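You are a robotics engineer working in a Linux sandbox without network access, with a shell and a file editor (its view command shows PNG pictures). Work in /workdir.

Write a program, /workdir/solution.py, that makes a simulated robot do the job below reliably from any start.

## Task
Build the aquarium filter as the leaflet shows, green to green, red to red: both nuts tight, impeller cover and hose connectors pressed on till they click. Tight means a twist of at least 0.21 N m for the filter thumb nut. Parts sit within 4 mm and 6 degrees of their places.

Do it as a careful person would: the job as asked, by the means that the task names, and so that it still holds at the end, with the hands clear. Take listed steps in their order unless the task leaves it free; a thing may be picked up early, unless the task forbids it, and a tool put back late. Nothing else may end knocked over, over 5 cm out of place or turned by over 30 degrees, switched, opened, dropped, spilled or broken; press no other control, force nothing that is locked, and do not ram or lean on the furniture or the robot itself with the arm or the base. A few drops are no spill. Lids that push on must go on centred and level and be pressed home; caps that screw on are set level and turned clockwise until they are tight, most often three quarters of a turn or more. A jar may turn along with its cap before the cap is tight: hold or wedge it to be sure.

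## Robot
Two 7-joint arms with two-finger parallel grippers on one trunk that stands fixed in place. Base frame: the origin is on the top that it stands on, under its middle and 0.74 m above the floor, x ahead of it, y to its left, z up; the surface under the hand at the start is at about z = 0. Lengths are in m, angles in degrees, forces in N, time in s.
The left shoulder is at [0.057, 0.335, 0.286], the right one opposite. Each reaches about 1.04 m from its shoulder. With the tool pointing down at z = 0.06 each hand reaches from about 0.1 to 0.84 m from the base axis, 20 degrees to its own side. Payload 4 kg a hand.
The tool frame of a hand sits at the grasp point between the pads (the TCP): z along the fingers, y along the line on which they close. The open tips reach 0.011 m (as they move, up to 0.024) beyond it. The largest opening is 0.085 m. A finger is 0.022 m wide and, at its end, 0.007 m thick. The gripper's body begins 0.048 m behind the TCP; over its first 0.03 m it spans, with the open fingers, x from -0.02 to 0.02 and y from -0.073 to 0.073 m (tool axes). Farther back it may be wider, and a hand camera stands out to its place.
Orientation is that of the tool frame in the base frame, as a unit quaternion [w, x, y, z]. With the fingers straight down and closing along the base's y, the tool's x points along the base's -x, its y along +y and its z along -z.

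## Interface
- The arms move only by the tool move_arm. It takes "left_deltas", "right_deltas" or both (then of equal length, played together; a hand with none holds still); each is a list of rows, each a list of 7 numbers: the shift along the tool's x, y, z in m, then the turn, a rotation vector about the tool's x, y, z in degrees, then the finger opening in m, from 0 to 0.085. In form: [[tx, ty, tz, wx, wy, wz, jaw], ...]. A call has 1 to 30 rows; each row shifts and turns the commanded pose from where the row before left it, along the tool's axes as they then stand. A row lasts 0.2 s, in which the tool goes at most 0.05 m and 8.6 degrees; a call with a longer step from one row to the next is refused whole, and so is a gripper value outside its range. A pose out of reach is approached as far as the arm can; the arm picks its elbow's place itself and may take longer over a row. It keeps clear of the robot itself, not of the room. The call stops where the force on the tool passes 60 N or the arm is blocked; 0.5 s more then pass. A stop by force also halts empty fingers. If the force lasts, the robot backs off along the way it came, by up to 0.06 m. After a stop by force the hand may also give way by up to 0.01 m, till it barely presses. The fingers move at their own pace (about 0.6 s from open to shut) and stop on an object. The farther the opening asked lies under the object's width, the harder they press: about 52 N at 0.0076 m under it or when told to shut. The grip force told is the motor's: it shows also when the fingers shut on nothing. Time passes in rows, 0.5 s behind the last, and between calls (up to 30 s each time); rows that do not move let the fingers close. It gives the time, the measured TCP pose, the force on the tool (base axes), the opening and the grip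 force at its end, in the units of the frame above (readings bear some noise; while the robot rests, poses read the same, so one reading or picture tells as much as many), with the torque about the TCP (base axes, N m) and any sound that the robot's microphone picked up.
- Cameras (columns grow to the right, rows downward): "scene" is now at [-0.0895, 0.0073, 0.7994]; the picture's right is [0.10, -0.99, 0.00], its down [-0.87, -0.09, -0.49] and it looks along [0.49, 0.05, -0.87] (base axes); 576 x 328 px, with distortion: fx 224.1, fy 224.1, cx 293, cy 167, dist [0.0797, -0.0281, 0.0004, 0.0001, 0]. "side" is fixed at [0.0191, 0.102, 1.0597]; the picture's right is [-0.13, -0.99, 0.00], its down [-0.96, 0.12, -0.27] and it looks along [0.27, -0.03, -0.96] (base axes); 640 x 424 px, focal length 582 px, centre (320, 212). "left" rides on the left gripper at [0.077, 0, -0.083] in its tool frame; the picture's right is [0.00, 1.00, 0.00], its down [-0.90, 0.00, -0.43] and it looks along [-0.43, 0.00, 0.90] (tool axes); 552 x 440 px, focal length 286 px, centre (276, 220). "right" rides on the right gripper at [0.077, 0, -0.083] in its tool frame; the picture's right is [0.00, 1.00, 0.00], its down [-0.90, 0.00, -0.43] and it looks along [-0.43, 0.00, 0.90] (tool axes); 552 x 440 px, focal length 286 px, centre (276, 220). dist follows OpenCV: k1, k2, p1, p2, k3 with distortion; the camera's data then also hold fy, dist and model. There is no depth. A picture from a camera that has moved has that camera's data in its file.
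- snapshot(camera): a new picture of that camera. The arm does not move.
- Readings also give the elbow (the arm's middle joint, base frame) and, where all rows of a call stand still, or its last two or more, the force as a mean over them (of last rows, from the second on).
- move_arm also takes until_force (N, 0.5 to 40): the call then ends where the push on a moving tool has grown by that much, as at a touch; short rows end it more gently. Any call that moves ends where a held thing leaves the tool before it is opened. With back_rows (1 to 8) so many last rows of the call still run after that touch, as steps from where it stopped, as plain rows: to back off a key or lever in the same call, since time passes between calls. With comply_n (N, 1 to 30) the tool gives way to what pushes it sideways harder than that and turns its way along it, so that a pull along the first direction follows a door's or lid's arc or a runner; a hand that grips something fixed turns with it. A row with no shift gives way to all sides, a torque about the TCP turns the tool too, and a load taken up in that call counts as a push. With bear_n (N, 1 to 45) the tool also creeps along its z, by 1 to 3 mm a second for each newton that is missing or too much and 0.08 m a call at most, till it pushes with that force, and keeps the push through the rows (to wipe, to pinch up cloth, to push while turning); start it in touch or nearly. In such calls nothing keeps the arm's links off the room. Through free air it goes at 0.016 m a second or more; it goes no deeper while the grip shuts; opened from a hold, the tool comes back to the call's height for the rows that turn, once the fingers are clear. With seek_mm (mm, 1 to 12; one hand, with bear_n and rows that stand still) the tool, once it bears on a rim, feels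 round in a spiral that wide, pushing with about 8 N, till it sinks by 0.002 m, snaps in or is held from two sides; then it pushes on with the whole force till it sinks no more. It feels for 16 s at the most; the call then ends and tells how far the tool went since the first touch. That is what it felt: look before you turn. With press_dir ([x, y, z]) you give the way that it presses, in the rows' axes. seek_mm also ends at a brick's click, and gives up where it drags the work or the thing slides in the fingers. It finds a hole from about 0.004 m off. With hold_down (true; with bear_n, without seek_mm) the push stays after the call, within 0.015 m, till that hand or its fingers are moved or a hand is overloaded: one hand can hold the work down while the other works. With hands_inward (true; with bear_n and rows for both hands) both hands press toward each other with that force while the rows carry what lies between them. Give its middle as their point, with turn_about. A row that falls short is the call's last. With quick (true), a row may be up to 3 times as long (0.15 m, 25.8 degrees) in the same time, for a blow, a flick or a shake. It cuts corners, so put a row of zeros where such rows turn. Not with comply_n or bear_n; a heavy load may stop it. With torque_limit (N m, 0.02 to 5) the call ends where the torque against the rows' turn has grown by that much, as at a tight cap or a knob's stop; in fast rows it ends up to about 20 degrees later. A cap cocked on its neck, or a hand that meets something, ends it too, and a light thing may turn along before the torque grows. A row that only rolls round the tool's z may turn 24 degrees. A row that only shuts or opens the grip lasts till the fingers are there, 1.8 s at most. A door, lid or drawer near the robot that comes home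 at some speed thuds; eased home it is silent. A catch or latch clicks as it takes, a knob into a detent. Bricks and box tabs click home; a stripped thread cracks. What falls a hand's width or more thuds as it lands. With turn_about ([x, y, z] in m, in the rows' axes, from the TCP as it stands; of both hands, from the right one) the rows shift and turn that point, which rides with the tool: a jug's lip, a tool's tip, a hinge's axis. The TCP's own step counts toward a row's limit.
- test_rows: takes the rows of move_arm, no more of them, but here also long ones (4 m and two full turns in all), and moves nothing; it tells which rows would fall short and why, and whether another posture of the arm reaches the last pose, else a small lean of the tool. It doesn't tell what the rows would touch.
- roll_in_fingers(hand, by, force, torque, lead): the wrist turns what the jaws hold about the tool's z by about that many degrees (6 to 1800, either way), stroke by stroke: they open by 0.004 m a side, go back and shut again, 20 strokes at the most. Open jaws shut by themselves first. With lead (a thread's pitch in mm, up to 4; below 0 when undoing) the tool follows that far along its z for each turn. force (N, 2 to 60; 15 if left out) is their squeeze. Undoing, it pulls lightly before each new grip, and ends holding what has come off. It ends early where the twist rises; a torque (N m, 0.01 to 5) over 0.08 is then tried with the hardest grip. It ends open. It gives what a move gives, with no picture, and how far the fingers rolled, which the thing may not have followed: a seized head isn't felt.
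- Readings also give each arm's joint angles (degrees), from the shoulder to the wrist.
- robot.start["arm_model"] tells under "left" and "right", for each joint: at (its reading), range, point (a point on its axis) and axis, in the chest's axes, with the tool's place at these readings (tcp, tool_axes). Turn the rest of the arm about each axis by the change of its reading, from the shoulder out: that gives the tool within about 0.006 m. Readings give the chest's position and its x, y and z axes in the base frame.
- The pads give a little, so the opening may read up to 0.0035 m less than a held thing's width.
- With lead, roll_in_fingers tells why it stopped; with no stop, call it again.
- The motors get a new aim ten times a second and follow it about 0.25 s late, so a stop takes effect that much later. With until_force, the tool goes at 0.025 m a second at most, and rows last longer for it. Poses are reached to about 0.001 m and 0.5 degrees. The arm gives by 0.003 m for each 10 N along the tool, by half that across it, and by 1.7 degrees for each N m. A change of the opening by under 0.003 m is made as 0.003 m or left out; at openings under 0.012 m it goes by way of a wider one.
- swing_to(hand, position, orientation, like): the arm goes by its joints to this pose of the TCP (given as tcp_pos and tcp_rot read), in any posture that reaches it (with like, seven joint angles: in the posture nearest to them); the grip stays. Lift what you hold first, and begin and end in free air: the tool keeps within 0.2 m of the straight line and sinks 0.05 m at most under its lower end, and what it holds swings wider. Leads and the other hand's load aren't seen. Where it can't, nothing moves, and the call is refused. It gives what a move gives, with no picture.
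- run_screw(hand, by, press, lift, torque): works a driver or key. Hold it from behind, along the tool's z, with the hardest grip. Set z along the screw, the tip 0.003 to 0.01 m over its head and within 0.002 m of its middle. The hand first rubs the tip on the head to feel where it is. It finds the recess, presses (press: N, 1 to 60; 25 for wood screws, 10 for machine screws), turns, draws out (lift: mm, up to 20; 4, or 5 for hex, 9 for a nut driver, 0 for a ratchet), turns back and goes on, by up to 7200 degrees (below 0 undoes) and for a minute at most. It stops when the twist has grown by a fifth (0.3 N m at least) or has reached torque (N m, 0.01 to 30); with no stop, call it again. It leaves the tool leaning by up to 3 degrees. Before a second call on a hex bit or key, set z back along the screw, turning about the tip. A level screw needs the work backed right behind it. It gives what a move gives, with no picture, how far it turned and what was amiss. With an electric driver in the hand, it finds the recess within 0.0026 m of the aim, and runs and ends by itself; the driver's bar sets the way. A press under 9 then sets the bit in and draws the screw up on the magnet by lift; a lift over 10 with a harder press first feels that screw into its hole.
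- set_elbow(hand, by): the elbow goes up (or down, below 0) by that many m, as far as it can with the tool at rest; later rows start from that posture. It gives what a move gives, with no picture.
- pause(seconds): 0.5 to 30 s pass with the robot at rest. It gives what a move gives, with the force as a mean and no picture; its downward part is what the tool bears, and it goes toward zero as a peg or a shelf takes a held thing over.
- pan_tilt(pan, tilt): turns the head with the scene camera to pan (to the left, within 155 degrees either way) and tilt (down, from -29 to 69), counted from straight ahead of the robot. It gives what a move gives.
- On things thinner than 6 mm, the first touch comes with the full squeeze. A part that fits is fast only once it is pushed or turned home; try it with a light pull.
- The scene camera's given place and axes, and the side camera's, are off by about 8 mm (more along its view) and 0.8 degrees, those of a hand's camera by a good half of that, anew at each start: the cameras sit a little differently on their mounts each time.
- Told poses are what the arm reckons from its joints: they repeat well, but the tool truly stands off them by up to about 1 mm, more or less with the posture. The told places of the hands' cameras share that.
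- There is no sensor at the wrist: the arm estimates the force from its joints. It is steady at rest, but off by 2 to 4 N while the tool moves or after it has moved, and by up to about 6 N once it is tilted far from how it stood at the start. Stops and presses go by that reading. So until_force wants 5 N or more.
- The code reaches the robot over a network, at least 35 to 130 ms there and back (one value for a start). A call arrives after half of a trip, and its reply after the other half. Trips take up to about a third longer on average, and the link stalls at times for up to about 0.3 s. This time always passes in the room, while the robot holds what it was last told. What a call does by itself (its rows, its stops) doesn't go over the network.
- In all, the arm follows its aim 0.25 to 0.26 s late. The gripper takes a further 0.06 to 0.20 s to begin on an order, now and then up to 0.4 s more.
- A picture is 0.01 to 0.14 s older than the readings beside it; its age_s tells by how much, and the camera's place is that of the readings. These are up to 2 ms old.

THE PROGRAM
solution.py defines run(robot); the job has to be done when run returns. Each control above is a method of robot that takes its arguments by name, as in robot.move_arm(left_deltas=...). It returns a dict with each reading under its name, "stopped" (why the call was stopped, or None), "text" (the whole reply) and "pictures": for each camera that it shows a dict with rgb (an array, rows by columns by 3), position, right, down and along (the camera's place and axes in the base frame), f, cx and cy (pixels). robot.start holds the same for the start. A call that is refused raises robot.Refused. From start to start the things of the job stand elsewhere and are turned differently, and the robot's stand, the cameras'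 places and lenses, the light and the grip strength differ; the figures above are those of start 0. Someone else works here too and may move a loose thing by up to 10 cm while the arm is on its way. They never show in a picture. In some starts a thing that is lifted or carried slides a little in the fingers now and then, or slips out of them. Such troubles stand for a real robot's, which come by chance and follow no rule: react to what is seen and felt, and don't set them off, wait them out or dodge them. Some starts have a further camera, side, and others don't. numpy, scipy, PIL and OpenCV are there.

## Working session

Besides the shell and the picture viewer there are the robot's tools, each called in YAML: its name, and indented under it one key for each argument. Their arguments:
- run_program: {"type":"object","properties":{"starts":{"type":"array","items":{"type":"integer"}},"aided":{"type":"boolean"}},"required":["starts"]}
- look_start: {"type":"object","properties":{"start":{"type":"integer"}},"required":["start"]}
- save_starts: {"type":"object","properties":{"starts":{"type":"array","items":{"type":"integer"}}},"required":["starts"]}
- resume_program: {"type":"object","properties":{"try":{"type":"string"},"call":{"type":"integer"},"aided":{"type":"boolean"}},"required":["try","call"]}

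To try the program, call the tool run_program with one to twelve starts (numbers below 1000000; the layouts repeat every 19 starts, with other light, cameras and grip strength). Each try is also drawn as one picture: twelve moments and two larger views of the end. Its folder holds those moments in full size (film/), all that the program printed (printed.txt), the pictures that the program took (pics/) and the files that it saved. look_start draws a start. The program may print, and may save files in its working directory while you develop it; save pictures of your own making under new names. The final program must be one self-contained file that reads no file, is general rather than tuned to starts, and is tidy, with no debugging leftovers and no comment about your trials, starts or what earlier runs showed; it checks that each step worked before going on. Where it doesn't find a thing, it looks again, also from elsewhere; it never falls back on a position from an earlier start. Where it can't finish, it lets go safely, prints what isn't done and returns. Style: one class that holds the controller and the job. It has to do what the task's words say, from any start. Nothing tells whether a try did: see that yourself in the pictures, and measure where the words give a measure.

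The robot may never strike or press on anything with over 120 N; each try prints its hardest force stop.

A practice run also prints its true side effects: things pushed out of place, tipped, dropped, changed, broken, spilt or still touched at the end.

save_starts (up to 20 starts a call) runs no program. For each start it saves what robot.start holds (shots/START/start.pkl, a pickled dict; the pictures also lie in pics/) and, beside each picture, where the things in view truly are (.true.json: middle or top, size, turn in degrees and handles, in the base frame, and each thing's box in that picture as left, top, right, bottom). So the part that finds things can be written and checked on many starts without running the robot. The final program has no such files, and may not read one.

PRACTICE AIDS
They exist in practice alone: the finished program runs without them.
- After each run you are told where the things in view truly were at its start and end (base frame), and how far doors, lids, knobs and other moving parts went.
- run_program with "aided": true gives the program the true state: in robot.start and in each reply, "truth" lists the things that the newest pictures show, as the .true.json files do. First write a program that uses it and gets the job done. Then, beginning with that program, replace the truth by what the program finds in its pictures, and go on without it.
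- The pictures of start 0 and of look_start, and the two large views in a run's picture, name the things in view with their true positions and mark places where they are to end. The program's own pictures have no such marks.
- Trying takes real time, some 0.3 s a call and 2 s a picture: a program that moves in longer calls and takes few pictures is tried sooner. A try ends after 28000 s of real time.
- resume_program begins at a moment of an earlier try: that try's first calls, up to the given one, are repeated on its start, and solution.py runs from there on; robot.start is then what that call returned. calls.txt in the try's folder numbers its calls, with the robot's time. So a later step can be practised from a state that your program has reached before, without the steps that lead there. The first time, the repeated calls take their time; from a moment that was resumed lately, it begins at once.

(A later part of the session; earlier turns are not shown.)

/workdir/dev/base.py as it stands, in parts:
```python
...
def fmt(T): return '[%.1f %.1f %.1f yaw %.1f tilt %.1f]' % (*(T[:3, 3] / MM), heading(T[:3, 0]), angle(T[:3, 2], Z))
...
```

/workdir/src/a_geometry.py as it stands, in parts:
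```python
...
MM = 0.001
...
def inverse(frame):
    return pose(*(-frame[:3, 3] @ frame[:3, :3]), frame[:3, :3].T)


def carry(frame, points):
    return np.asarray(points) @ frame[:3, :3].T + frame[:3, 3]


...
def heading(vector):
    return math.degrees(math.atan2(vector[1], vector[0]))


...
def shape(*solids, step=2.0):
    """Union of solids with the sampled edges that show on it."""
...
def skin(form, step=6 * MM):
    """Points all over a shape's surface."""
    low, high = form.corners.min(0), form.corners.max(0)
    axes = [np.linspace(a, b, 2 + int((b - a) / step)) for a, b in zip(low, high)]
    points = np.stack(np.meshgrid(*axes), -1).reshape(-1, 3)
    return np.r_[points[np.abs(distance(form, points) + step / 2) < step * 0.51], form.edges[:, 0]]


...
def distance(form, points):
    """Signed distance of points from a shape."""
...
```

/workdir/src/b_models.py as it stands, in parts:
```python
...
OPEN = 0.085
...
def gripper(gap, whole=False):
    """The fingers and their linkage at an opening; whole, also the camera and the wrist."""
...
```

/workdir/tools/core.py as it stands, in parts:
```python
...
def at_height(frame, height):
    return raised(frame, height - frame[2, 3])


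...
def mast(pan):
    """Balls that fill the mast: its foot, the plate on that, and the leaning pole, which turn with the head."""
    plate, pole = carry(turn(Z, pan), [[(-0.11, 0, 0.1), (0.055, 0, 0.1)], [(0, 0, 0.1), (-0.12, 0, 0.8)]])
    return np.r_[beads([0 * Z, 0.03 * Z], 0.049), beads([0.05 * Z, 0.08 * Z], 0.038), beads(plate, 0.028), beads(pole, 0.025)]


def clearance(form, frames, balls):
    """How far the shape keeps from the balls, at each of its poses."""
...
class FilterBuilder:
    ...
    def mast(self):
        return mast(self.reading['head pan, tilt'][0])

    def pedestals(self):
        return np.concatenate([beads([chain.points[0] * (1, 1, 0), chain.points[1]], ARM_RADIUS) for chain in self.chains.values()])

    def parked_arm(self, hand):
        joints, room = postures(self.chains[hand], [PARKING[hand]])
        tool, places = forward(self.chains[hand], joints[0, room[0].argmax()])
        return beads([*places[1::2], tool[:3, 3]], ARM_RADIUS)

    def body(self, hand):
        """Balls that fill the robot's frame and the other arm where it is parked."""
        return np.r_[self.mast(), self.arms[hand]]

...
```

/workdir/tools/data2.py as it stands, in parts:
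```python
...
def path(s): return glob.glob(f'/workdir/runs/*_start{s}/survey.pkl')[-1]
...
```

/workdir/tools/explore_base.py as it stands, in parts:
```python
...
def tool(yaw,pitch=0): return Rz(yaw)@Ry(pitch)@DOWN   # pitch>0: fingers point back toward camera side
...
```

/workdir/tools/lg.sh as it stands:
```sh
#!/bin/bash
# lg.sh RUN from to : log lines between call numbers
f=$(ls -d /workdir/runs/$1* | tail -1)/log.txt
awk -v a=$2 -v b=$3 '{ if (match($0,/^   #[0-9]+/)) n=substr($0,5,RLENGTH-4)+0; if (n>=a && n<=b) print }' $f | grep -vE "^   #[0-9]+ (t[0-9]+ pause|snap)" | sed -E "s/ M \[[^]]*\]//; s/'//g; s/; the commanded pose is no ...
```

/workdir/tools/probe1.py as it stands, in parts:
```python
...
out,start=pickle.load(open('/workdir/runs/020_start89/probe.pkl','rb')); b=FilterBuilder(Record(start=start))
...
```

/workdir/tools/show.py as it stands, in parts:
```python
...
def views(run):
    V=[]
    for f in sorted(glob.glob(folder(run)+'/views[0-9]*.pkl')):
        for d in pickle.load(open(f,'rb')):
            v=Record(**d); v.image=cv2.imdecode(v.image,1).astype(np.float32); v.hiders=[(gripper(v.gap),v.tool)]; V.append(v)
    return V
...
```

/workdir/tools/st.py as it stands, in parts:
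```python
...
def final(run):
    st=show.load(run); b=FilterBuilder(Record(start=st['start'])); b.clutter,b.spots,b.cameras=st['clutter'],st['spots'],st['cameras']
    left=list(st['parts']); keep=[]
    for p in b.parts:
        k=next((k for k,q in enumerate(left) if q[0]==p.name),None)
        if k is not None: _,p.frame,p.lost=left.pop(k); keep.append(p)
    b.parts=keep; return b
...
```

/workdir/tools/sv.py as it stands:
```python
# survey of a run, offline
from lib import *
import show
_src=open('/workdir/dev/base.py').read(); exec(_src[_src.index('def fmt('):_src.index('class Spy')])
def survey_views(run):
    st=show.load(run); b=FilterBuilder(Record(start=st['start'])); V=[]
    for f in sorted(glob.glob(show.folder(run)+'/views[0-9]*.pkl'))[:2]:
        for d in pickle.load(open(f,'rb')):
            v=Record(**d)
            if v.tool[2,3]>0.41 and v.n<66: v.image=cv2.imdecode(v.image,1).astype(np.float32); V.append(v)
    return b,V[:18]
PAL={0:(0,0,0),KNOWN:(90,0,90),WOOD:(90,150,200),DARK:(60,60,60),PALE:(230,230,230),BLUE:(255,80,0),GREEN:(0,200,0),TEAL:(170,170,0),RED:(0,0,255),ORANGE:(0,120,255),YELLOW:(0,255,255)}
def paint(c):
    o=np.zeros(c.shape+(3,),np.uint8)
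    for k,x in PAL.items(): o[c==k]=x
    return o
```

View /workdir/view/a.png

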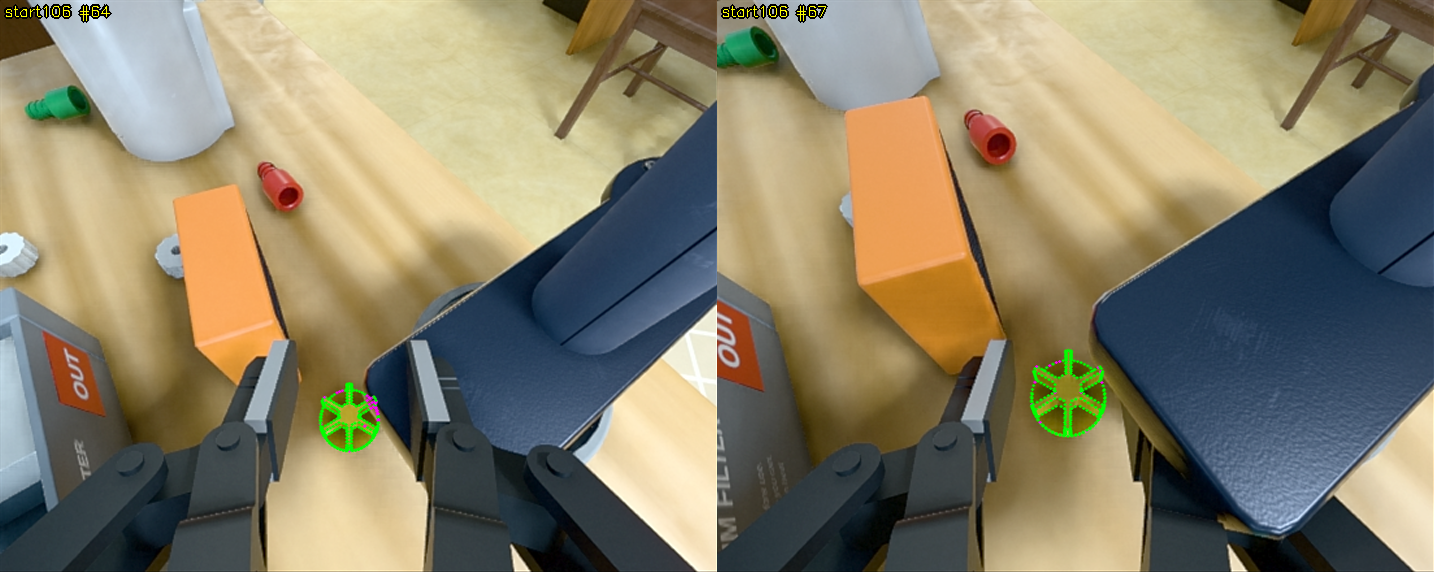

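```bash
cd /workdir && grep -E "out of reach|^pick|pan_tilt" runs/021_start106/log.txt | sed -E "s/\{.*\} ->/->/; s/ F \[.*gap/ gap/" | cut -c1-330 | head -40; grep -lE "pan_tilt" runs/*/log.txt; grep -E -A12 "pan_tilt" runs/018_start87/log.txt | grep -E "pick|pan_tilt|out of reach|move_arm" | sed -E "s/ F \[.*gap/ gap/" | cut -c1-260
```

```text
   #1 t2 move_arm l -> [542.9, 0.3, 413.1] gap 85.2 0N  left hand out of reach, approached as far as the arm can: row 4 (row 4: joint 6 at its end (1 is at the shoulder); short by 0.007 m and 0.0 degrees) 
   #59 t167 pan_tilt l -> [250.1, 120.1, 420.0] gap 85.2 0N   
pick impeller right lean 55 fits False cost 13.9 cpu 45
   #69 t196 move_arm r -> [84.0, -16.9, 62.1] gap 36.0 0N  right hand out of reach, approached as far as the arm can: row 2 (row 2: the arm would meet the robot's body; short by 0.004 m and 0.0 degrees) 
pick impeller right lean 55 fits False cost 27.1 cpu 52
   #94 t261 move_arm r -> [83.2, -17.1, 68.0] gap 46.0 0N  right hand out of reach, approached as far as the arm can: row 1 (row 1: the arm would meet the robot's body; short by 0.004 m and 0.0 degrees) 
pick impeller right lean 55 fits False cost 37.7 cpu 59
   #118 t324 move_arm r -> [84.0, -17.0, 67.9] gap 46.4 0N  right hand out of reach, approached as far as the arm can: row 1 (row 1: the arm would meet the robot's body; short by 0.003 m and 0.0 degrees) 
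   #119 t325 move_arm r -> [84.0, -17.0, 67.9] gap 46.4 0N  right hand out of reach, approached as far as the arm can: row 1 (row 1: the arm would meet the robot's body; short by 0.004 m and 0.0 degrees) 
pick impeller right lean 55 fits False cost 55.5 cpu 66
   #144 t392 move_arm r -> [83.7, -17.0, 67.6] gap 46.0 0N  right hand out of reach, approached as far as the arm can: row 1 (row 1: the arm would meet the robot's body; short by 0.004 m and 0.0 degrees) 
pick impeller right lean 55 fits False cost 92.7 cpu 75
   #300 t530 move_arm r -> [83.5, -17.5, 66.9] gap 46.4 0N  right hand out of reach, approached as far as the arm can: row 1 (row 1: the arm would meet the robot's body; short by 0.004 m and 0.0 degrees) 
pick impeller right lean 55 fits False cost 125.3 cpu 83
   #325 t591 move_arm r -> [83.7, -16.9, 68.0] gap 46.0 0N  right hand out of reach, approached as far as the arm can: row 1 (row 1: the arm would meet the robot's body; short by 0.004 m and 0.0 degrees) 
pick impeller right lean 55 fits False cost 170.5 cpu 90
   #350 t653 move_arm r -> [83.0, -17.2, 68.4] gap 46.4 0N  right hand out of reach, approached as far as the arm can: row 1 (row 1: the arm would meet the robot's body; short by 0.004 m and 0.0 degrees) 
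   #358 t664 move_arm r -> [84.4, -18.8, 334.0] gap 85.2 0N  right hand out of reach, approached as far as the arm can: row 1 (row 1: joint 6 at its end (1 is at the shoulder); short by 0.006 m and 0.0 degrees) 
   #359 t665 move_arm r -> [84.3, -19.4, 335.9] gap 85.2 0N  right hand out of reach, approached as far as the arm can: row 1 (row 1: joint 6 at its end (1 is at the shoulder); short by 0.024 m and 0.0 degrees) 
pick impeller right lean 55 fits False cost 211.4 cpu 98
   #434 t766 move_arm r -> [83.0, -17.2, 62.4] gap 36.4 0N  right hand out of reach, approached as far as the arm can: row 2 (row 2: the arm would meet the robot's body; short by 0.004 m and 0.0 degrees) 
pick impeller right lean 55 fits False cost 280.1 cpu 106
   #462 t845 move_arm r -> [83.2, -17.0, 67.7] gap 46.0 0N  right hand out of reach, approached as far as the arm can: row 1 (row 1: the arm would meet the robot's body; short by 0.004 m and 0.0 degrees) 
   #463 t846 move_arm r -> [83.2, -17.1, 67.8] gap 46.0 0N  right hand out of reach, approached as far as the arm can: row 1 (row 1: the arm would meet the robot's body; short by 0.004 m and 0.0 degrees) 
runs/017_start87/log.txt
runs/018_start87/log.txt
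runs/021_start106/log.txt
runs/021_start97/log.txt
runs/021_start99/log.txt
   #59 t164 pan_tilt l {'pan': 70.51593257677746, 'tilt': 60} -> [249.9, 119.8, 419.7] gap 85.3 0N   
pick impeller right lean 45 fits False cost 18.3 cpu 43
   #62 t186 move_arm r {'until_force': 12, 'rows': 3, 'sum': [-60.3, 0.0, 60.3, -0.0, -0.0, 0.0], 'jaw': 36.0} -> [82.4, -18.5, 115.1] gap 36.3 0N   
   #65 t189 move_arm r {'until_force': 12, 'rows': 2, 'sum': [-31.7, -0.4, 31.6, 4.0, 0.0, -4.0], 'jaw': 36.0} -> [83.3, -18.2, 69.7] gap 36.3 0N   
   #68 t191 move_arm r {'rows': 1, 'sum': [-2.0, 0.1, 1.9, -0.3, 0.0, 0.3], 'jaw': 36.0} -> [83.2, -18.2, 67.3] gap 36.3 0N   
```

```bash
cd /workdir && cat dev/exp4.py | head -50; cat runs/016_start30/printed.txt | head -30 | cut -c1-250
```

```text
def rows_to(start, goal, count, jaw):
    twist = twist_of(inverse(start) @ goal)
    return [[*(twist[:3] @ nudge(twist * k / count)[:3, :3] / count), *np.degrees(twist[3:] / count), jaw] for k in range(count)]
def run(robot):
    d = FilterBuilder(robot); first = [2]
    def test(hand, a, b, jaw=0.045):
        rows = rows_to(d.aims[hand], a, 1, jaw) + rows_to(a, b, 28, jaw); t = time.time()
        o = robot.test_rows(**{hand + '_deltas': np.array(rows).tolist()})
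        if first[0]: first[0] -= 1; print({k: v for k, v in o.items()})
        whole = gripper(jaw, True); tw = twist_of(inverse(a) @ b)
        log(hand, fmt(a), fmt(b), '%.1fs' % (time.time() - t), o['text'][:500])
        log('    model', [round(float(c) / MM) for c in clearance(whole, [a @ nudge(tw * k / 28) for k in range(29)], d.frame_balls())])
    for d.hand in HANDS: d.glide(at_height(d.aim, SURVEY_HEIGHT))
    for hand, side in (('right', -1), ('left', 1)):
        d.travel(hand, pose(0.3, 0, 0.25) @ turn(Z, 180) @ DOWN)
        for pan in (0, 80 * -side):
            d.call('pan_tilt', pan=pan, tilt=60); log('pan', d.reading['head pan, tilt'])
            test(hand, pose(0.18, 0, 0.06) @ turn(Z, 180) @ DOWN, pose(0.04, 0, 0.06) @ turn(Z, 180) @ DOWN)
            test(hand, pose(0.18, 0, 0.03) @ turn(Z, 180) @ turn(Y, -40) @ DOWN, pose(0.04, 0, 0.03) @ turn(Z, 180) @ turn(Y, -40) @ DOWN)
        test(hand, pose(0.24, -0.33, 0.03) @ turn(Z, 180) @ DOWN, pose(0.10, -0.33, 0.03) @ turn(Z, 180) @ DOWN)
        test(hand, pose(0.24, -0.33, 0.03) @ turn(Z, 180) @ turn(Y, -40) @ DOWN, pose(0.10, -0.33, 0.03) @ turn(Z, 180) @ turn(Y, -40) @ DOWN)
        test(hand, pose(0.24, -0.16, 0.03) @ turn(Z, 180) @ DOWN, pose(-0.04, -0.16, 0.03) @ turn(Z, 180) @ DOWN)
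        test(hand, pose(0.3, 0, 0.25) @ turn(Z, 90) @ DOWN, pose(0.3, 0, 0.25) @ turn(Z, -80) @ DOWN)
        test(hand, pose(0.3, 0, 0.25) @ turn(Z, 270) @ DOWN, pose(0.3, 0, 0.25) @ turn(Z, 440) @ DOWN)
        d.call('pan_tilt', pan=0, tilt=60)
{'stopped': None, 'text': "right hand would fall short: row 26, 27, 28, 29 (row 26: the arm would meet the robot's body; short by 0.007 m and 0.0 degrees; no clear posture reaches the last pose from here; it does with the tool turned by [0.0, 15.0, 0
{'stopped': None, 'text': "right hand would fall short: row 29 (row 29: the arm would meet the robot's body; short by 0.007 m and 0.0 degrees; no clear posture reaches the last pose from here)", 'right hand would fall short': "row 29 (row 29: the arm
```

```bash
cd /workdir/tools && cat > /tmp/t1.py <<'EOF'
import sys; sys.path.insert(0,'/workdir/tools')
from st import *
b=final('021_start106'); V=show.views('021_start106')
for n,z in ((67,0.0621),(92,0.068)):
    v=min(V,key=lambda v:abs(v.n-n)); t=at_height(v.tool,z); print(v.n,fmt(t),t[:3,2].round(2),t[:3,1].round(2))
    for pan in (0,70):
        m=mast(pan); pole=m[abs(m[:,3]-0.025)<1e-6]; foot=m[m[:,3]>0.03]
        g=gripper(OPEN,True)
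        print(pan,'pole',[round(clearance(shape(s),[t],pole)[0]/MM) for s in g.solids],'foot',[round(clearance(shape(s),[t],foot)[0]/MM) for s in g.solids])
EOF
python3 /tmp/t1.py; cat ../runs/016_start30/log.txt | grep -vE "^   #|calib" | cut -c1-250 | head -16; cat ../dev/exp6.py | head -40; cat probe1.py
```

```text
67 [83.7 -17.1 62.1 yaw -124.6 tilt 124.8] [-0.47 -0.67 -0.57] [-0.82  0.57  0.  ]
0 pole [40, 24, 40, 24, 40, 25, 40, 30, 36, 40, 40, 40, 40, 40, 40, 40] foot [40, -4, 40, -1, 40, 13, 40, 18, 28, 40, 40, 40, 40, 40, 40, 40]
70 pole [40, 24, 40, 24, 40, 25, 40, 30, 36, 40, 40, 40, 40, 40, 40, 40] foot [40, -4, 40, -1, 40, 13, 40, 18, 28, 40, 40, 40, 40, 40, 40, 40]
92 [83.5 -17.2 68.0 yaw -124.5 tilt 124.8] [-0.47 -0.68 -0.57] [-0.82  0.57  0.  ]
0 pole [40, 20, 40, 20, 40, 24, 40, 29, 36, 40, 40, 40, 40, 40, 40, 40] foot [40, -4, 40, -1, 40, 15, 40, 20, 30, 40, 40, 40, 40, 40, 40, 40]
70 pole [40, 20, 40, 20, 40, 24, 40, 29, 36, 40, 40, 40, 40, 40, 40, 40] foot [40, -4, 40, -1, 40, 15, 40, 20, 30, 40, 40, 40, 40, 40, 40, 40]
pan [-0.1, 60.1]
right [180.0 0.0 60.0 yaw -0.0 tilt 180.0] [40.0 0.0 60.0 yaw -0.0 tilt 180.0] 0.3s right hand would fall short: row 26, 27, 28, 29 (row 26: the arm would meet the robot's body; short by 0.007 m and 0.0 degrees; no clear posture reaches the last pose
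    model [40, 40, 40, 40, 40, 40, 39, 35, 30, 26, 21, 17, 13, 9, 5, 2, -1, -6, -10, -14, -17, -18, -18, -18, -18, -18, -18, -18, -20]
right [180.0 0.0 30.0 yaw -0.0 tilt 140.0] [40.0 0.0 30.0 yaw -0.0 tilt 140.0] 0.4s right hand would fall short: row 29 (row 29: the arm would meet the robot's body; short by 0.007 m and 0.0 degrees; no clear posture reaches the last pose from here)
    model [40, 40, 40, 40, 40, 40, 40, 40, 40, 40, 40, 40, 40, 40, 40, 38, 33, 29, 24, 19, 14, 9, 4, -1, -6, -11, -16, -21, -26]
pan [80.0, 60.0]
right [180.0 0.0 60.0 yaw -0.0 tilt 180.0] [40.0 0.0 60.0 yaw -0.0 tilt 180.0] 0.3s right hand would fall short: row 26, 27, 28, 29 (row 26: the arm would meet the robot's body; short by 0.007 m and 0.0 degrees; no clear posture reaches the last pose
    model [40, 40, 40, 40, 40, 40, 40, 40, 40, 40, 40, 40, 40, 40, 39, 34, 29, 24, 19, 14, 9, 5, 0, -5, -10, -15, -20, -23, -28]
right [180.0 0.0 30.0 yaw -0.0 tilt 140.0] [40.0 0.0 30.0 yaw -0.0 tilt 140.0] 0.4s right hand would fall short: row 29 (row 29: the arm would meet the robot's body; short by 0.007 m and 0.0 degrees; no clear posture reaches the last pose from here)
    model [40, 40, 40, 40, 40, 40, 40, 40, 40, 40, 40, 40, 40, 40, 40, 38, 34, 29, 24, 19, 15, 10, 6, 1, -3, -7, -11, -15, -18]
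right [240.0 -330.0 30.0 yaw -0.0 tilt 180.0] [100.0 -330.0 30.0 yaw -0.0 tilt 180.0] 0.3s right hand would fall short: row 1, 2, 3, 4, 5, 6, 7, 8, 9, 10, 11, 12, 13, 14, 15, 16, 17, 18, 19, 20, 21, 22, 23, 24, 25, 26, 27, 28, 29 (row 1: joint 4 at i
    model [40, 40, 40, 40, 40, 40, 40, 40, 39, 34, 29, 24, 19, 14, 9, 4, -1, -6, -11, -16, -21, -26, -31, -36, -41, -46, -51, -56, -61]
right [240.0 -330.0 30.0 yaw -0.0 tilt 140.0] [100.0 -330.0 30.0 yaw -0.0 tilt 140.0] 0.4s right hand would fall short: row 28, 29 (row 28: the arm would meet the robot's body; short by 0.007 m and 0.0 degrees; no clear posture reaches the last pose 
    model [40, 40, 40, 40, 40, 40, 40, 40, 40, 40, 40, 40, 40, 40, 38, 33, 29, 24, 19, 14, 10, 5, 0, -4, -8, -13, -17, -20, -24]
right [240.0 -160.0 30.0 yaw -0.0 tilt 180.0] [-40.0 -160.0 30.0 yaw -0.0 tilt 180.0] 0.3s right hand would fall short: row 5, 6, 7, 8, 9, 10, 11, 12, 13, 14, 15, 16, 17, 18, 19, 20, 21, 22, 23, 24, 25, 26, 27, 28, 29 (row 5: joint 4 at its end (1 is
    model [40, 40, 40, 40, 40, 40, 40, 40, 40, 40, 40, 40, 40, 40, 40, 40, 40, 30, 20, 10, 1, -8, -16, -22, -31, -39, -47, -37, -27]
import re
def run(robot):
    d = FilterBuilder(robot); rng = np.random.default_rng(1); out = []
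    for d.hand in HANDS: d.glide(at_height(d.aim, SURVEY_HEIGHT))
    for hand, side in (('left', -1), ('right', 1)):
        for yaw0 in (0, 90, 180, 270):
            d.travel(hand, pose(0.35, 0, 0.25) @ turn(Z, yaw0) @ DOWN)
            for k in range(45):
                target = rng.choice(['arm', 'arm', 'mast'])
                c = np.array([0.06, side * 0.33]) if target == 'arm' else np.zeros(2)
                phi = rng.uniform(-10, 100) * -side if target == 'arm' else rng.uniform(-90, 90)
                way = turn(Z, phi)[:2, 0]; z = rng.choice([0.03, 0.03, 0.08, 0.14, 0.2, 0.28])
                R = turn(Z, yaw0 + rng.uniform(-45, 45)) @ turn(Y, rng.choice([0, 0, 20, -20, 40, -40])) @ DOWN
                if target == 'arm' and phi * -side > 60: r0 = 0.2
                else: r0 = 0.28
                a, b = pose(*c + r0 * way, z) @ R, pose(*c + (r0 - 0.27) * way, z) @ R
                mid = pose(0.33, a[1, 3] * 0.7, 0.25) @ R
                rows = rows_between(d.aim, mid, 1, 0.045) + rows_between(mid, a, 1, 0.045) + rows_between(a, b, 27, 0.045)
                t = robot.test_rows(**{hand + '_deltas': rows})['text']
                out.append((hand, target, a, b, t))
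        out.append((hand, 'joints', d.joints(OTHER[hand]), d.reading['head pan, tilt'], ''))
    pickle.dump((out, {k: v for k, v in robot.start.items() if k != 'pictures'}), open('probe.pkl', 'wb'))
from lib import *
import re, collections
out,start=pickle.load(open('/workdir/runs/020_start89/probe.pkl','rb')); b=FilterBuilder(Record(start=start))
R=[]; C=collections.Counter()
for hand,target,a,e,t in out:
    if target=='joints': print(hand,a,e); continue
    m=re.search(r'\(row (\d+): ([^;]*);',t)
    if not m: C['none']+=1; continue
    row=int(m.group(1)); why=m.group(2); C[(target,why[:30],row>3)]+=1
    if row>3 and 'meet' in why:
        T=a.copy(); T[:3,3]+=(e-a)[:3,3]*(row-2.5)/27; R.append((hand,target,why,T))
if __name__=='__main__':
  for k,v in sorted(C.items(),key=str): print(k,v)
  g=gripper(0.045,True)
  for hand,target,why,T in sorted(R,key=lambda r:(r[1],r[2],r[3][2,3])):
    B=b.bodies[hand]; d=distance(g,carry(inverse(T),B[:,:3]))-B[:,3]; k=d.argmin()
    print(hand[0],target,why[-9:],'z%3.0f'%(T[2,3]*1e3),'d%4.0f'%(d[k]*1e3),'ball',(B[k]*1e3).round().astype(int),'tool',(carry(inverse(T),B[k,:3])*1e3).round().astype(int))
```

```bash
cd /workdir/tools && cat > /tmp/t1.py <<'EOF'
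import sys; sys.path.insert(0,'/workdir/tools')
from probe1 import *
import show
def near(g,T):
    P=carry(T,skin(g,0.004)); P=P[P[:,2]<0.4]; r=np.hypot(P[:,0]+np.maximum(P[:,2]-0.1,0)*0.12/0.7,P[:,1]); out=[]
    for lo,hi in ((0,.02),(.02,.04),(.04,.05),(.05,.06),(.06,.08),(.08,.1),(.1,.13),(.13,.2),(.2,.4)):
        m=(P[:,2]>=lo)&(P[:,2]<hi); out.append('%4.0f'%(r[m].min()/MM) if m.any() else '   -')
    return ''.join(out)
print('z from      0  20  40  50  60  80 100 130 200')
g=gripper(OPEN,True)
for hand,target,why,T in sorted(R,key=lambda r:(r[1],r[2],r[3][2,3])):
    if target=='mast' and 'body' in why: print(hand[0],'z%3.0f'%(T[2,3]*1e3),'  ',near(g,T))
V=show.views('021_start106')
for n,z,gap in ((67,0.0621,.036),(92,0.068,.046)):
    v=min(V,key=lambda v:abs(v.n-n)); print('run      ',near(gripper(gap,True),at_height(v.tool,z-0.002)))
EOF
python3 /tmp/t1.py; grep -E "would meet" ../runs/01[2-9]*/log.txt ../runs/021*/log.txt | grep -v " test " | sed -E "s/\{.*\} ->/->/; s/ F \[.*gap/ gap/; s/hand out of reach, approached as far as the arm can//; s/..\/runs\///; s/log.txt://" | grep -v start106 | cut -c1-200 | awk '!s[$1]++ || s[$1]<4'
```

```text
left [-76.2  12.1   1.3  72.   -0.3  96.1   2.1] [-33.8, 64.3]
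right [-75.7  12.    2.2  72.1  -0.6  95.9   2.7] [-33.8, 64.3]
z from      0  20  40  50  60  80 100 130 200
l z 30      64  51  62  72  71  85  70  58 120
l z 30     106  99  95  83  37  37  12  13  38
l z 30      99  99  99  91  86   7   7  12  72
l z 30      63  51  61  71  70  84  60  45 120
l z 30      69  59  65  69  64  61   1   2  56
l z 30      69  64  62  51  34  31  32  66  76
l z 30     110 103  99  87  27  27   2   4  32
l z 30      56  54  54  45  31  31  31  61  70
l z 30      63  52  59  63  58  63  58  67  94
l z 30      69  69  69  63  47  36  29  25  33
l z 30      55  52  53  49  43  45  59  84 147
l z 30      59  59  59  52  45  33  26  26  35
r z 30      62  51  60  70  69  79  54  38 115
r z 30      97  97  97  90  85   7   7  12  73
r z 30      56  52  52  48  32  32  32  68  75
r z 30      70  65  63  51  34  30  30  63  73
l z 80       -   -   -   -  66  66  60  17  13
l z 80       -   -   -   -  34  32  33  40  96
l z 80       -   -   -   -  41  42  37  26  39
l z 80       -   -   -   -  37  37  30  15  22
l z 80       -   -   -   -  36  32  17  18  57
l z 80       -   -   -   -  37  37  23   6   9
l z 80       -   -   -   -  38  33   8   8  46
r z 80       -   -   -   -  36  36  30  19   7
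r z 80       -   -   -   -  36  36  19  20  38
r z 80       -   -   -   -  35  32  15  16  56
r z 80       -   -   -   -  83  54  12  12  20
l z140       -   -   -   -   -   -  36   7   6
l z140       -   -   -   -   -   -  43   2   1
l z140       -   -   -   -   -   -  29  15  17
r z140       -   -   -   -   -   -  42   1   0
r z140       -   -   -   -   -   -  29   2   0
r z140       -   -   -   -   -   -  64  15   1
r z140       -   -   -   -   -   -  93  48   1
r z140       -   -   -   -   -   - 204 118   1
r z140       -   -   -   -   -   -  45  19  23
l z200       -   -   -   -   -   -   -  46   2
l z200       -   -   -   -   -   -   -  35   0
l z200       -   -   -   -   -   -   -  28   2
l z200       -   -   -   -   -   -   -  30  10
r z200       -   -   -   -   -   -   -  72   6
r z200       -   -   -   -   -   -   -  12  10
r z200       -   -   -   -   -   -   -  24   1
r z200       -   -   -   -   -   -   -  39   2
r z200       -   -   -   -   -   -   -  18  14
r z200       -   -   -   -   -   -   -  83   5
r z200       -   -   -   -   -   -   -  42  14
l z280       -   -   -   -   -   -   -   -   8
l z280       -   -   -   -   -   -   -   -   1
l z280       -   -   -   -   -   -   -   -   6
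r z280       -   -   -   -   -   -   -   -   3
r z280       -   -   -   -   -   -   -   -   3
r z280       -   -   -   -   -   -   -   -   5
r z280       -   -   -   -   -   -   -   -   5
r z280       -   -   -   -   -   -   -   -  20
r z280       -   -   -   -   -   -   -   -   1
r z280       -   -   -   -   -   -   -   -   1
run          -  60  58  57  58  58  65  83 107
run          -   -  54  52  52  54  58  85 103
016_start30/right [180.0 0.0 60.0 yaw -0.0 tilt 180.0] [40.0 0.0 60.0 yaw -0.0 tilt 180.0] 0.3s right hand would fall short: row 26, 27, 28, 29 (row 26: the arm would meet the robot's body; short by 0
016_start30/right [180.0 0.0 30.0 yaw -0.0 tilt 140.0] [40.0 0.0 30.0 yaw -0.0 tilt 140.0] 0.4s right hand would fall short: row 29 (row 29: the arm would meet the robot's body; short by 0.007 m and 0
016_start30/right [180.0 0.0 60.0 yaw -0.0 tilt 180.0] [40.0 0.0 60.0 yaw -0.0 tilt 180.0] 0.3s right hand would fall short: row 26, 27, 28, 29 (row 26: the arm would meet the robot's body; short by 0
016_start30/left [180.0 0.0 60.0 yaw -0.0 tilt 180.0] [40.0 0.0 60.0 yaw -0.0 tilt 180.0] 0.3s left hand would fall short: row 26, 27, 28, 29 (row 26: the arm would meet the robot's body; short by 0.0
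016_start30/left [180.0 0.0 30.0 yaw -0.0 tilt 140.0] [40.0 0.0 30.0 yaw -0.0 tilt 140.0] 0.4s left hand would fall short: row 29 (row 29: the arm would meet the robot's body; short by 0.007 m and 0.0
016_start30/left [180.0 0.0 60.0 yaw -0.0 tilt 180.0] [40.0 0.0 60.0 yaw -0.0 tilt 180.0] 0.3s left hand would fall short: row 26, 27, 28, 29 (row 26: the arm would meet the robot's body; short by 0.0
018_start78/   #518 t1275 move_arm l -> [188.3, -399.3, 294.3] gap 66.5 0N  left : row 3 (row 3: the arm would meet the other arm; short by 0.033 m and 0.0 degrees) 
018_start87/   #69 t193 move_arm r -> [83.0, -18.6, 62.1] gap 36.3 0N  right : row 3 (row 3: the arm would meet the robot's body; short by 0.004 m and 0.0 degrees) 
018_start87/   #486 t1158 move_arm l -> [90.5, -148.5, 279.5] gap 66.3 0N  left : row 1 (row 1: the arm would meet the robot's body; short by 0.02 m and 0.0 degrees) 
018_start87/   #487 t1158 move_arm l -> [90.5, -148.5, 279.6] gap 66.3 0N  left : row 1 (row 1: the arm would meet the robot's body; short by 0.027 m and 0.0 degrees) 
018_start98/   #505 t836 move_arm r -> [-95.0, 55.6, 310.3] gap 85.3 0N  right : row 1 (row 1: the arm would meet the robot's body; short by 0.01 m and 0.0 degrees) 
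018_start98/   #518 t838 move_arm r -> [-94.9, 55.5, 310.1] gap 85.3 0N  right : row 1 (row 1: the arm would meet the robot's body; short by 0.025 m and 0.0 degrees) 
018_start98/   #859 t1038 move_arm r -> [-213.4, 236.7, 319.6] gap 85.3 0N  right : row 1 (row 1: the arm would meet the robot's body; short by 0.02 m and 0.0 degrees) 
021_start103/   #721 t1612 move_arm l -> [197.4, -243.6, 176.8] gap 85.2 0N  left : row 1 (row 1: the arm would meet the other arm; short by 0.02 m and 0.0 degrees) 
021_start103/   #722 t1612 move_arm l -> [197.4, -243.5, 176.7] gap 85.2 0N  left : row 1 (row 1: the arm would meet the other arm; short by 0.02 m and 0.0 degrees) 
021_start103/   #724 t1615 move_arm l -> [197.4, -243.6, 176.7] gap 85.2 0N  left : row 1 (row 1: the arm would meet the other arm; short by 0.012 m and 0.0 degrees) 
021_start108/   #64 t173 move_arm l -> [177.4, -318.5, 238.6] gap 48.3 0N  left : row 1 (row 1: the arm would meet the other arm; short by 0.027 m and 0.0 degrees) 
021_start108/   #65 t174 move_arm l -> [177.5, -318.6, 238.7] gap 48.3 0N  left : row 1 (row 1: the arm would meet the other arm; short by 0.028 m and 0.0 degrees) 
021_start108/   #174 t301 move_arm l -> [177.4, -314.3, 134.0] gap 48.3 0N  left : row 29 (row 29: the arm would meet the other arm; short by 0.004 m and 1.0 degrees) 
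```

```bash
cd /workdir && tools/lg.sh 021_start103 700 730 200 | grep -v "^   at"; echo; tools/lg.sh 021_start108 58 70 200;  tools/lg.sh 021_start108 705 716 260| grep -v "^   at"
```

```text
   #700 t1414 move_arm l {rows: 1, sum: [0.0, 0.0, 0.0, 0.0, 0.0, 0.0], jaw: 23.0} -> [339.5, -258.4, 27.9] F [-0.5, -0.4, 1.4] gap 28.1 17N   
   #701 t1416 move_arm l {rows: 3, sum: [0.0, 0.0, -30.0, 0.0, 0.0, 0.0], jaw: 23.0} -> [339.5, -259.0, 58.2] F [-0.6, 1.0, -0.1] gap 28.1 16N   
load nut score 0.65 fill 0.99 n 82 tries 1 change (0.22 0.06 -0.51 | 0.00 0.83 -0.00) ERR -0.2 -0.0 0.2 tilt 1/0
   #704 test l 9 every row is in reach
   #705 t1421 move_arm l {rows: 16, sum: [-119.8, 66.0, -108.7, -0.5, -1.0, -53.3], jaw: 23.0} -> [198.7, -241.5, 168.5] F [0.2, -0.6, -1.0] gap 28.1 17N   
convey True cpu 0.0
   #706 t1421 move_arm l {rows: 1, sum: [-0.1, -0.0, -15.0, -0.0, 0.0, -0.0], jaw: 23.0} -> [198.4, -242.0, 183.0] F [-0.2, 1.4, -0.3] gap 28.1 16N   
load nut score 0.62 fill 0.99 n 82 tries 1 change (0.42 -0.10 -0.51 | -0.01 0.04 -0.00) ERR -0.5 0.2 1.4 tilt 0/1
track case score 0.75 fill 0.91 n 373 (0.19 -0.65 0.49 | 0.02 0.02 0.17) [210.3 -133.8 0.7 yaw -96.5 tilt 0.1] ERR -0.6 0.1 0.7 tilt 0/0 
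   #709 t1425 move_arm l {until_force: 12, rows: 1, sum: [-0.4, 0.3, 26.5, 0.0, -0.0, -0.2], jaw: 23.0} -> [197.8, -241.7, 156.4] F [-0.8, 0.9, 1.1] gap 28.1 17N   
load nut score 0.58 fill 0.99 n 82 tries 1 change (-0.23 0.01 0.31 | -0.02 -0.12 0.00) ERR -0.6 0.4 0.8 tilt 0/1
track case score 0.68 fill 0.90 n 303 (-0.23 0.15 0.46 | 0.03 0.02 -0.14) [210.5 -133.6 0.7 yaw -96.6 tilt 0.1] ERR -0.5 0.3 0.7 tilt 0/0 
   #712 t1428 move_arm l {rows: 1, sum: [0.1, -0.2, 3.7, 0.0, 0.1, 0.1], jaw: 23.0} -> [198.2, -242.1, 152.8] F [0.4, 0.3, 1.5] gap 28.1 17N   
   #713 t1431 move_arm l {until_force: 6, rows: 13, sum: [0.2, 0.0, 12.4, 0.0, 0.0, 0.0], jaw: 23.0} -> [197.6, -242.9, 139.9] F [-0.1, -0.4, 1.6] gap 28.1 17N STOP stopped in row 13 (left hand): the 
   #714 t1433 move_arm l {rows: 1, sum: [0.0, 0.0, 0.0, 0.0, 0.0, 0.0], jaw: 35.0} -> [197.8, -241.8, 140.1] F [0.3, 0.5, 0.6] gap 35.2 0N   
   #715 t1434 move_arm l {rows: 1, sum: [0.4, -0.0, -0.9, -0.0, 0.8, -0.0], jaw: 35.0} -> [198.2, -241.7, 141.0] F [0.1, -0.1, 1.1] gap 35.2 0N   
   #716 t1498 roll_in_fingers l {by: 1800, force: 15, torque: 0.3, lead: 2.0} -> [197.9, -243.1, 138.6] F [-0.7, 0.0, 1.0] gap 41.7 0N  fingers rolled: 980.0 | strokes: 6 {fingers rolled: 980.0, strok
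   #717 t1570 roll_in_fingers l {by: 1800, force: 15, torque: 0.3, lead: 2.0} -> [198.0, -243.2, 138.4] F [-0.4, 0.3, 1.1] gap 41.7 0N  fingers rolled: 900.0 | strokes: 6 {fingers rolled: 900.0, strok
   #718 t1608 roll_in_fingers l {by: 1800, force: 15, torque: 0.3, lead: 2.0} -> [197.3, -243.6, 136.4] F [-0.1, 0.1, 1.4] gap 41.7 0N STOP fingers rolled: 277.0 | strokes: 4 | stopped: the twist at t
   TRUTH #719 filter thumb nut now [0.199, -0.243, 0.114] -82.0 0 was [0.34, -0.259, 0.009]
   #719 t1609 move_arm l {rows: 1, sum: [0.0, 0.0, 0.0, 0.0, 0.0, 0.0], jaw: 48.7} -> [197.3, -243.6, 136.3] F [-0.2, 0.1, 1.4] gap 48.8 0N   
   #720 t1610 move_arm l {rows: 3, sum: [0.1, 0.1, -30.0, 0.0, 0.0, 0.0], jaw: 48.7} -> [197.7, -243.4, 166.7] F [-0.4, 0.0, 0.0] gap 48.8 0N   
   #721 t1612 move_arm l {rows: 1, sum: [0.1, 0.1, -30.0, 0.0, 0.0, 0.0], jaw: 85.0} -> [197.4, -243.6, 176.8] F [0.0, 0.6, 1.2] gap 85.2 0N  left hand out of reach, approached as far as the arm can: 
   #722 t1612 move_arm l {rows: 1, sum: [0.2, 0.1, -19.6, -0.1, -0.1, -0.0], jaw: 85.0} -> [197.4, -243.5, 176.7] F [0.0, 0.5, 1.1] gap 85.2 0N  left hand out of reach, approached as far as the arm ca
SETBACK #722 the hand fell short
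   #724 t1615 move_arm l {rows: 2, sum: [0.1, 0.0, -23.3, 0.0, 0.0, 0.0], jaw: 85.0} -> [197.4, -243.6, 176.7] F [0.0, 0.5, 1.1] gap 85.2 0N  left hand out of reach, approached as far as the arm can: 
   #725 t1616 move_arm l {rows: 1, sum: [0.0, 0.0, 0.0, 0.0, 0.0, 0.0], jaw: 85.0} -> [197.4, -243.5, 176.7] F [0.0, 0.4, 1.0] gap 85.2 0N   
   #726 t1616 move_arm l {rows: 1, sum: [0.1, 0.0, -23.3, 0.0, 0.0, 0.0], jaw: 85.0} -> [197.4, -243.6, 176.7] F [0.0, 0.5, 1.1] gap 85.2 0N  left hand out of reach, approached as far as the arm can: 
   #727 t1628 swing_to l {position: [0.197, -0.202, 0.32]} -> [197.4, -201.9, 319.7] F [0.3, -0.3, 0.8] gap 85.2 0N   
   #730 t1630 move_arm l {rows: 2, sum: [-0.0, -0.0, -40.0, 0.0, 0.0, -0.0], jaw: 85.0} -> [197.4, -200.6, 360.0] F [-0.5, 0.1, -0.1] gap 85.2 0N   
vault False 

calib 0.92 (-3.03 0.64 5.15 | -0.06 -0.37 -0.36) [1.21 1.1  0.95]
stock 37s case [285.7 -249.6 0.0 yaw -89.8 tilt 0.1]; lid [429.8 -354.9 0.0 yaw -80.4 tilt 0.0]; carbon cartridge [382.9 -128.5 0.0 yaw 25.8 tilt 0.0]; blue foam [139.2 68.0 -0.3 yaw -132.1 tilt 0.0];
===== make_room #58
===== clear_round_case #58
pick green connector left lean 0 fits False cost 6.4 cpu 49
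   #59 swing_to left {position: [0.177, -0.318, 0.2]} REFUSED it found no way there; nothing moved
   #60 swing_to left {position: [0.177, -0.318, 0.2]} REFUSED it found no way there; nothing moved
   #61 swing_to left {position: [0.177, -0.318, 0.2]} REFUSED it found no way there; nothing moved
   #62 swing_to left {position: [0.177, -0.318, 0.2]} REFUSED it found no way there; nothing moved
   #63 t172 swing_to l {position: [0.177, -0.318, 0.24]} -> [177.3, -318.5, 239.5] F [2.3, 1.8, 3.3] gap 85.1 0N   
   #64 t173 move_arm l {until_force: 12, rows: 5, sum: [-0.0, -0.0, 143.1, 0.0, -0.0, -0.0], jaw: 48.0} -> [177.4, -318.5, 238.6] F [2.8, 1.9, 4.6] gap 48.3 0N  left hand out of reach, approached as f
   #65 t174 move_arm l {until_force: 12, rows: 5, sum: [0.0, -0.0, 141.7, -0.1, 0.1, 0.1], jaw: 48.0} -> [177.5, -318.6, 238.7] F [2.6, 2.0, 4.5] gap 48.3 0N  left hand out of reach, approached as far
SETBACK #65 the hand fell short
   #67 t176 move_arm l {rows: 1, sum: [0.0, 0.0, 0.0, 0.0, 0.0, 0.0], jaw: 48.0} -> [177.5, -318.6, 238.7] F [2.7, 2.0, 4.7] gap 48.3 0N   
   #68 t177 move_arm l {rows: 1, sum: [0.0, 0.0, 0.0, 0.0, 0.0, 0.0], jaw: 85.0} -> [177.5, -318.6, 238.7] F [2.5, 2.1, 4.6] gap 85.1 0N   
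   #69 t182 swing_to l {position: [0.198, -0.282, 0.32]} -> [198.2, -282.3, 320.4] F [2.2, -0.5, 1.6] gap 85.1 0N   
   #705 t1654 move_arm r {rows: 3, sum: [-0.2, 0.1, -30.0, 0.0, 0.0, 0.0], jaw: 22.4} -> [283.7, -306.4, 185.4] F [0.3, 2.5, -1.5] gap 22.1 0N   
   #706 t1656 move_arm r {rows: 1, sum: [-0.2, 0.1, -30.0, 0.0, 0.0, 0.0], jaw: 85.0} -> [284.0, -306.8, 215.7] F [0.3, 0.0, -0.2] gap 85.1 0N   
===== green connector #706
pick green connector left lean 60 fits False cost 7.4 cpu 135
   #707 t1660 swing_to r {position: [0.15, -0.72, 0.42]} -> [149.7, -719.6, 419.4] F [1.7, -0.8, 1.4] gap 85.1 0N   
   #708 t1667 swing_to l {position: [0.137, -0.108, 0.2]} -> [136.9, -108.0, 199.7] F [4.8, 0.8, 1.7] gap 85.1 0N   
   #709 t1672 move_arm l {until_force: 12, rows: 3, sum: [67.0, 0.0, 78.9, -0.0, -0.0, -0.0], jaw: 41.6} -> [137.0, -107.3, 96.0] F [2.6, 1.1, 3.1] gap 41.6 0N   
track green connector score 0.69 fill 0.89 n 134 (0.37 0.53 0.14 | -0.06 -1.63 0.01) [131.4 -83.2 16.1 yaw -78.5 tilt 102.0] ERR 0.1 0.8 0.2 tilt 102/101 
   #712 t1675 move_arm l {until_force: 12, rows: 2, sum: [30.2, 0.6, 34.3, 0.0, -1.6, 0.0], jaw: 41.6} -> [137.0, -107.8, 80.9] F [4.4, 0.7, 1.6] gap 41.6 0N  left hand out of reach, approached as far as the arm can: row 1 (row 1: the arm would meet the other 
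   #713 t1675 move_arm l {until_force: 12, rows: 1, sum: [19.9, 0.6, 22.5, 0.2, -1.1, 0.1], jaw: 41.6} -> [137.0, -107.7, 80.8] F [4.4, 0.6, 1.3] gap 41.6 0N  left hand out of reach, approached as far as the arm can: row 1 (row 1: the arm would meet the other 
SETBACK #713 the hand fell short
   #715 t1679 move_arm l {rows: 8, sum: [-78.0, 0.1, -90.2, 0.0, 0.0, 0.0], jaw: 41.6} -> [136.6, -108.0, 200.1] F [4.5, -0.5, -0.7] gap 41.6 0N   
   #716 t1680 move_arm l {rows: 1, sum: [0.0, 0.0, 0.0, 0.0, 0.0, 0.0], jaw: 85.0} -> [136.6, -107.9, 199.7] F [4.5, -0.5, -0.6] gap 84.8 0N   
```

```bash
cd /workdir/tools && cat > /tmp/t1.py <<'EOF'
import sys; sys.path.insert(0,'/workdir/tools')
from st import *
import probe1
def tell(b,hand,T,gap):
    B=b.arms[hand]; g=gripper(gap,True); d=distance(g,carry(inverse(T),B[:,:3])); k=d.argmin()
    return 'axis dist %3.0f'%(d[k]*1e3)+' ball %s'%(B[k,:3]*1e3).round().astype(int)+' in tool %s'%(carry(inverse(T),B[k,:3])*1e3).round().astype(int)+' dir %4.0f'%heading((T[:3,3]-B[k,:3])*[1,1 if hand=='left' else -1,1])
for run,n,p,gap in (('021_start103',711,(197.4,-243.6,178),OPEN),('021_start108',711,(137,-107.8,79),.0416)):
    b=final(run); v=min(show.views(run),key=lambda v:abs(v.n-n)); T=v.tool.copy(); T[:3,3]=np.array(p)*MM
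    print(run,v.hand,tell(b,'left',T,gap),T[:3,0].round(2),T[:3,2].round(2))
    A=v.body[abs(v.body[:,3]-.05)<1e-6]; L=A[:len(A)//2]; Rr=A[len(A)//2:]; print('  forearm',(cdist(L[:,:3],np.r_[Rr[:,:3],b.pedestals()[b.pedestals()[:,1]<0,:3]]).min()*1e3).round())
print((b.parked_arm('right')[::5,:3]*1e3).round().astype(int).tolist())
for hand,target,why,T in sorted(probe1.R,key=lambda r:r[3][2,3]):
    if target=='arm' and 'other' in why: print(hand[0],'z%3.0f'%(T[2,3]*1e3),tell(probe1.b,hand,T,OPEN))
EOF
python3 /tmp/t1.py | awk 'NR<6 || $0 ~ /dist +(6[3-9]|[7-9][0-9]|1[0-9][0-9])/'; python3 /tmp/t1.py | wc -l; python3 show.py 021_start108 2 1.3 -711 021_start103 -711
```

```text
left [-76.2  12.1   1.3  72.   -0.3  96.1   2.1] [-33.8, 64.3]
right [-75.7  12.    2.2  72.1  -0.6  95.9   2.7] [-33.8, 64.3]
021_start103 left axis dist 103 ball [  65 -331  286] in tool [-123  103 -106] dir   34 [ 0.99 -0.12 -0.02] [-0.02 -0.   -1.  ]
  forearm 193.0
021_start108 left axis dist  69 ball [  65 -335  305] in tool [  13  117 -307] dir   72 [ 0.15 -0.75 -0.65] [-0.13  0.63 -0.76]
l z 30 axis dist  65 ball [  65 -331  286] in tool [ -52  102 -291] dir    2
l z140 axis dist  64 ball [  65 -331  286] in tool [-105   41 -146] dir   54
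l z140 axis dist  63 ball [  65 -331  286] in tool [-107  -32 -146] dir   47
r z140 axis dist  66 ball [ 60 333 133] in tool [-73 -35  33] dir   49
r z200 axis dist  69 ball [ 65 331 286] in tool [-105   -1  -53] dir   24
l z280 axis dist  63 ball [  65 -331  286] in tool [ 63 -32  45] dir   64
r z280 axis dist  64 ball [ 65 340 323] in tool [ 11 137 -50] dir   -6
r z280 axis dist  63 ball [ 65 340 323] in tool [-46 130 -43] dir   43
103
```

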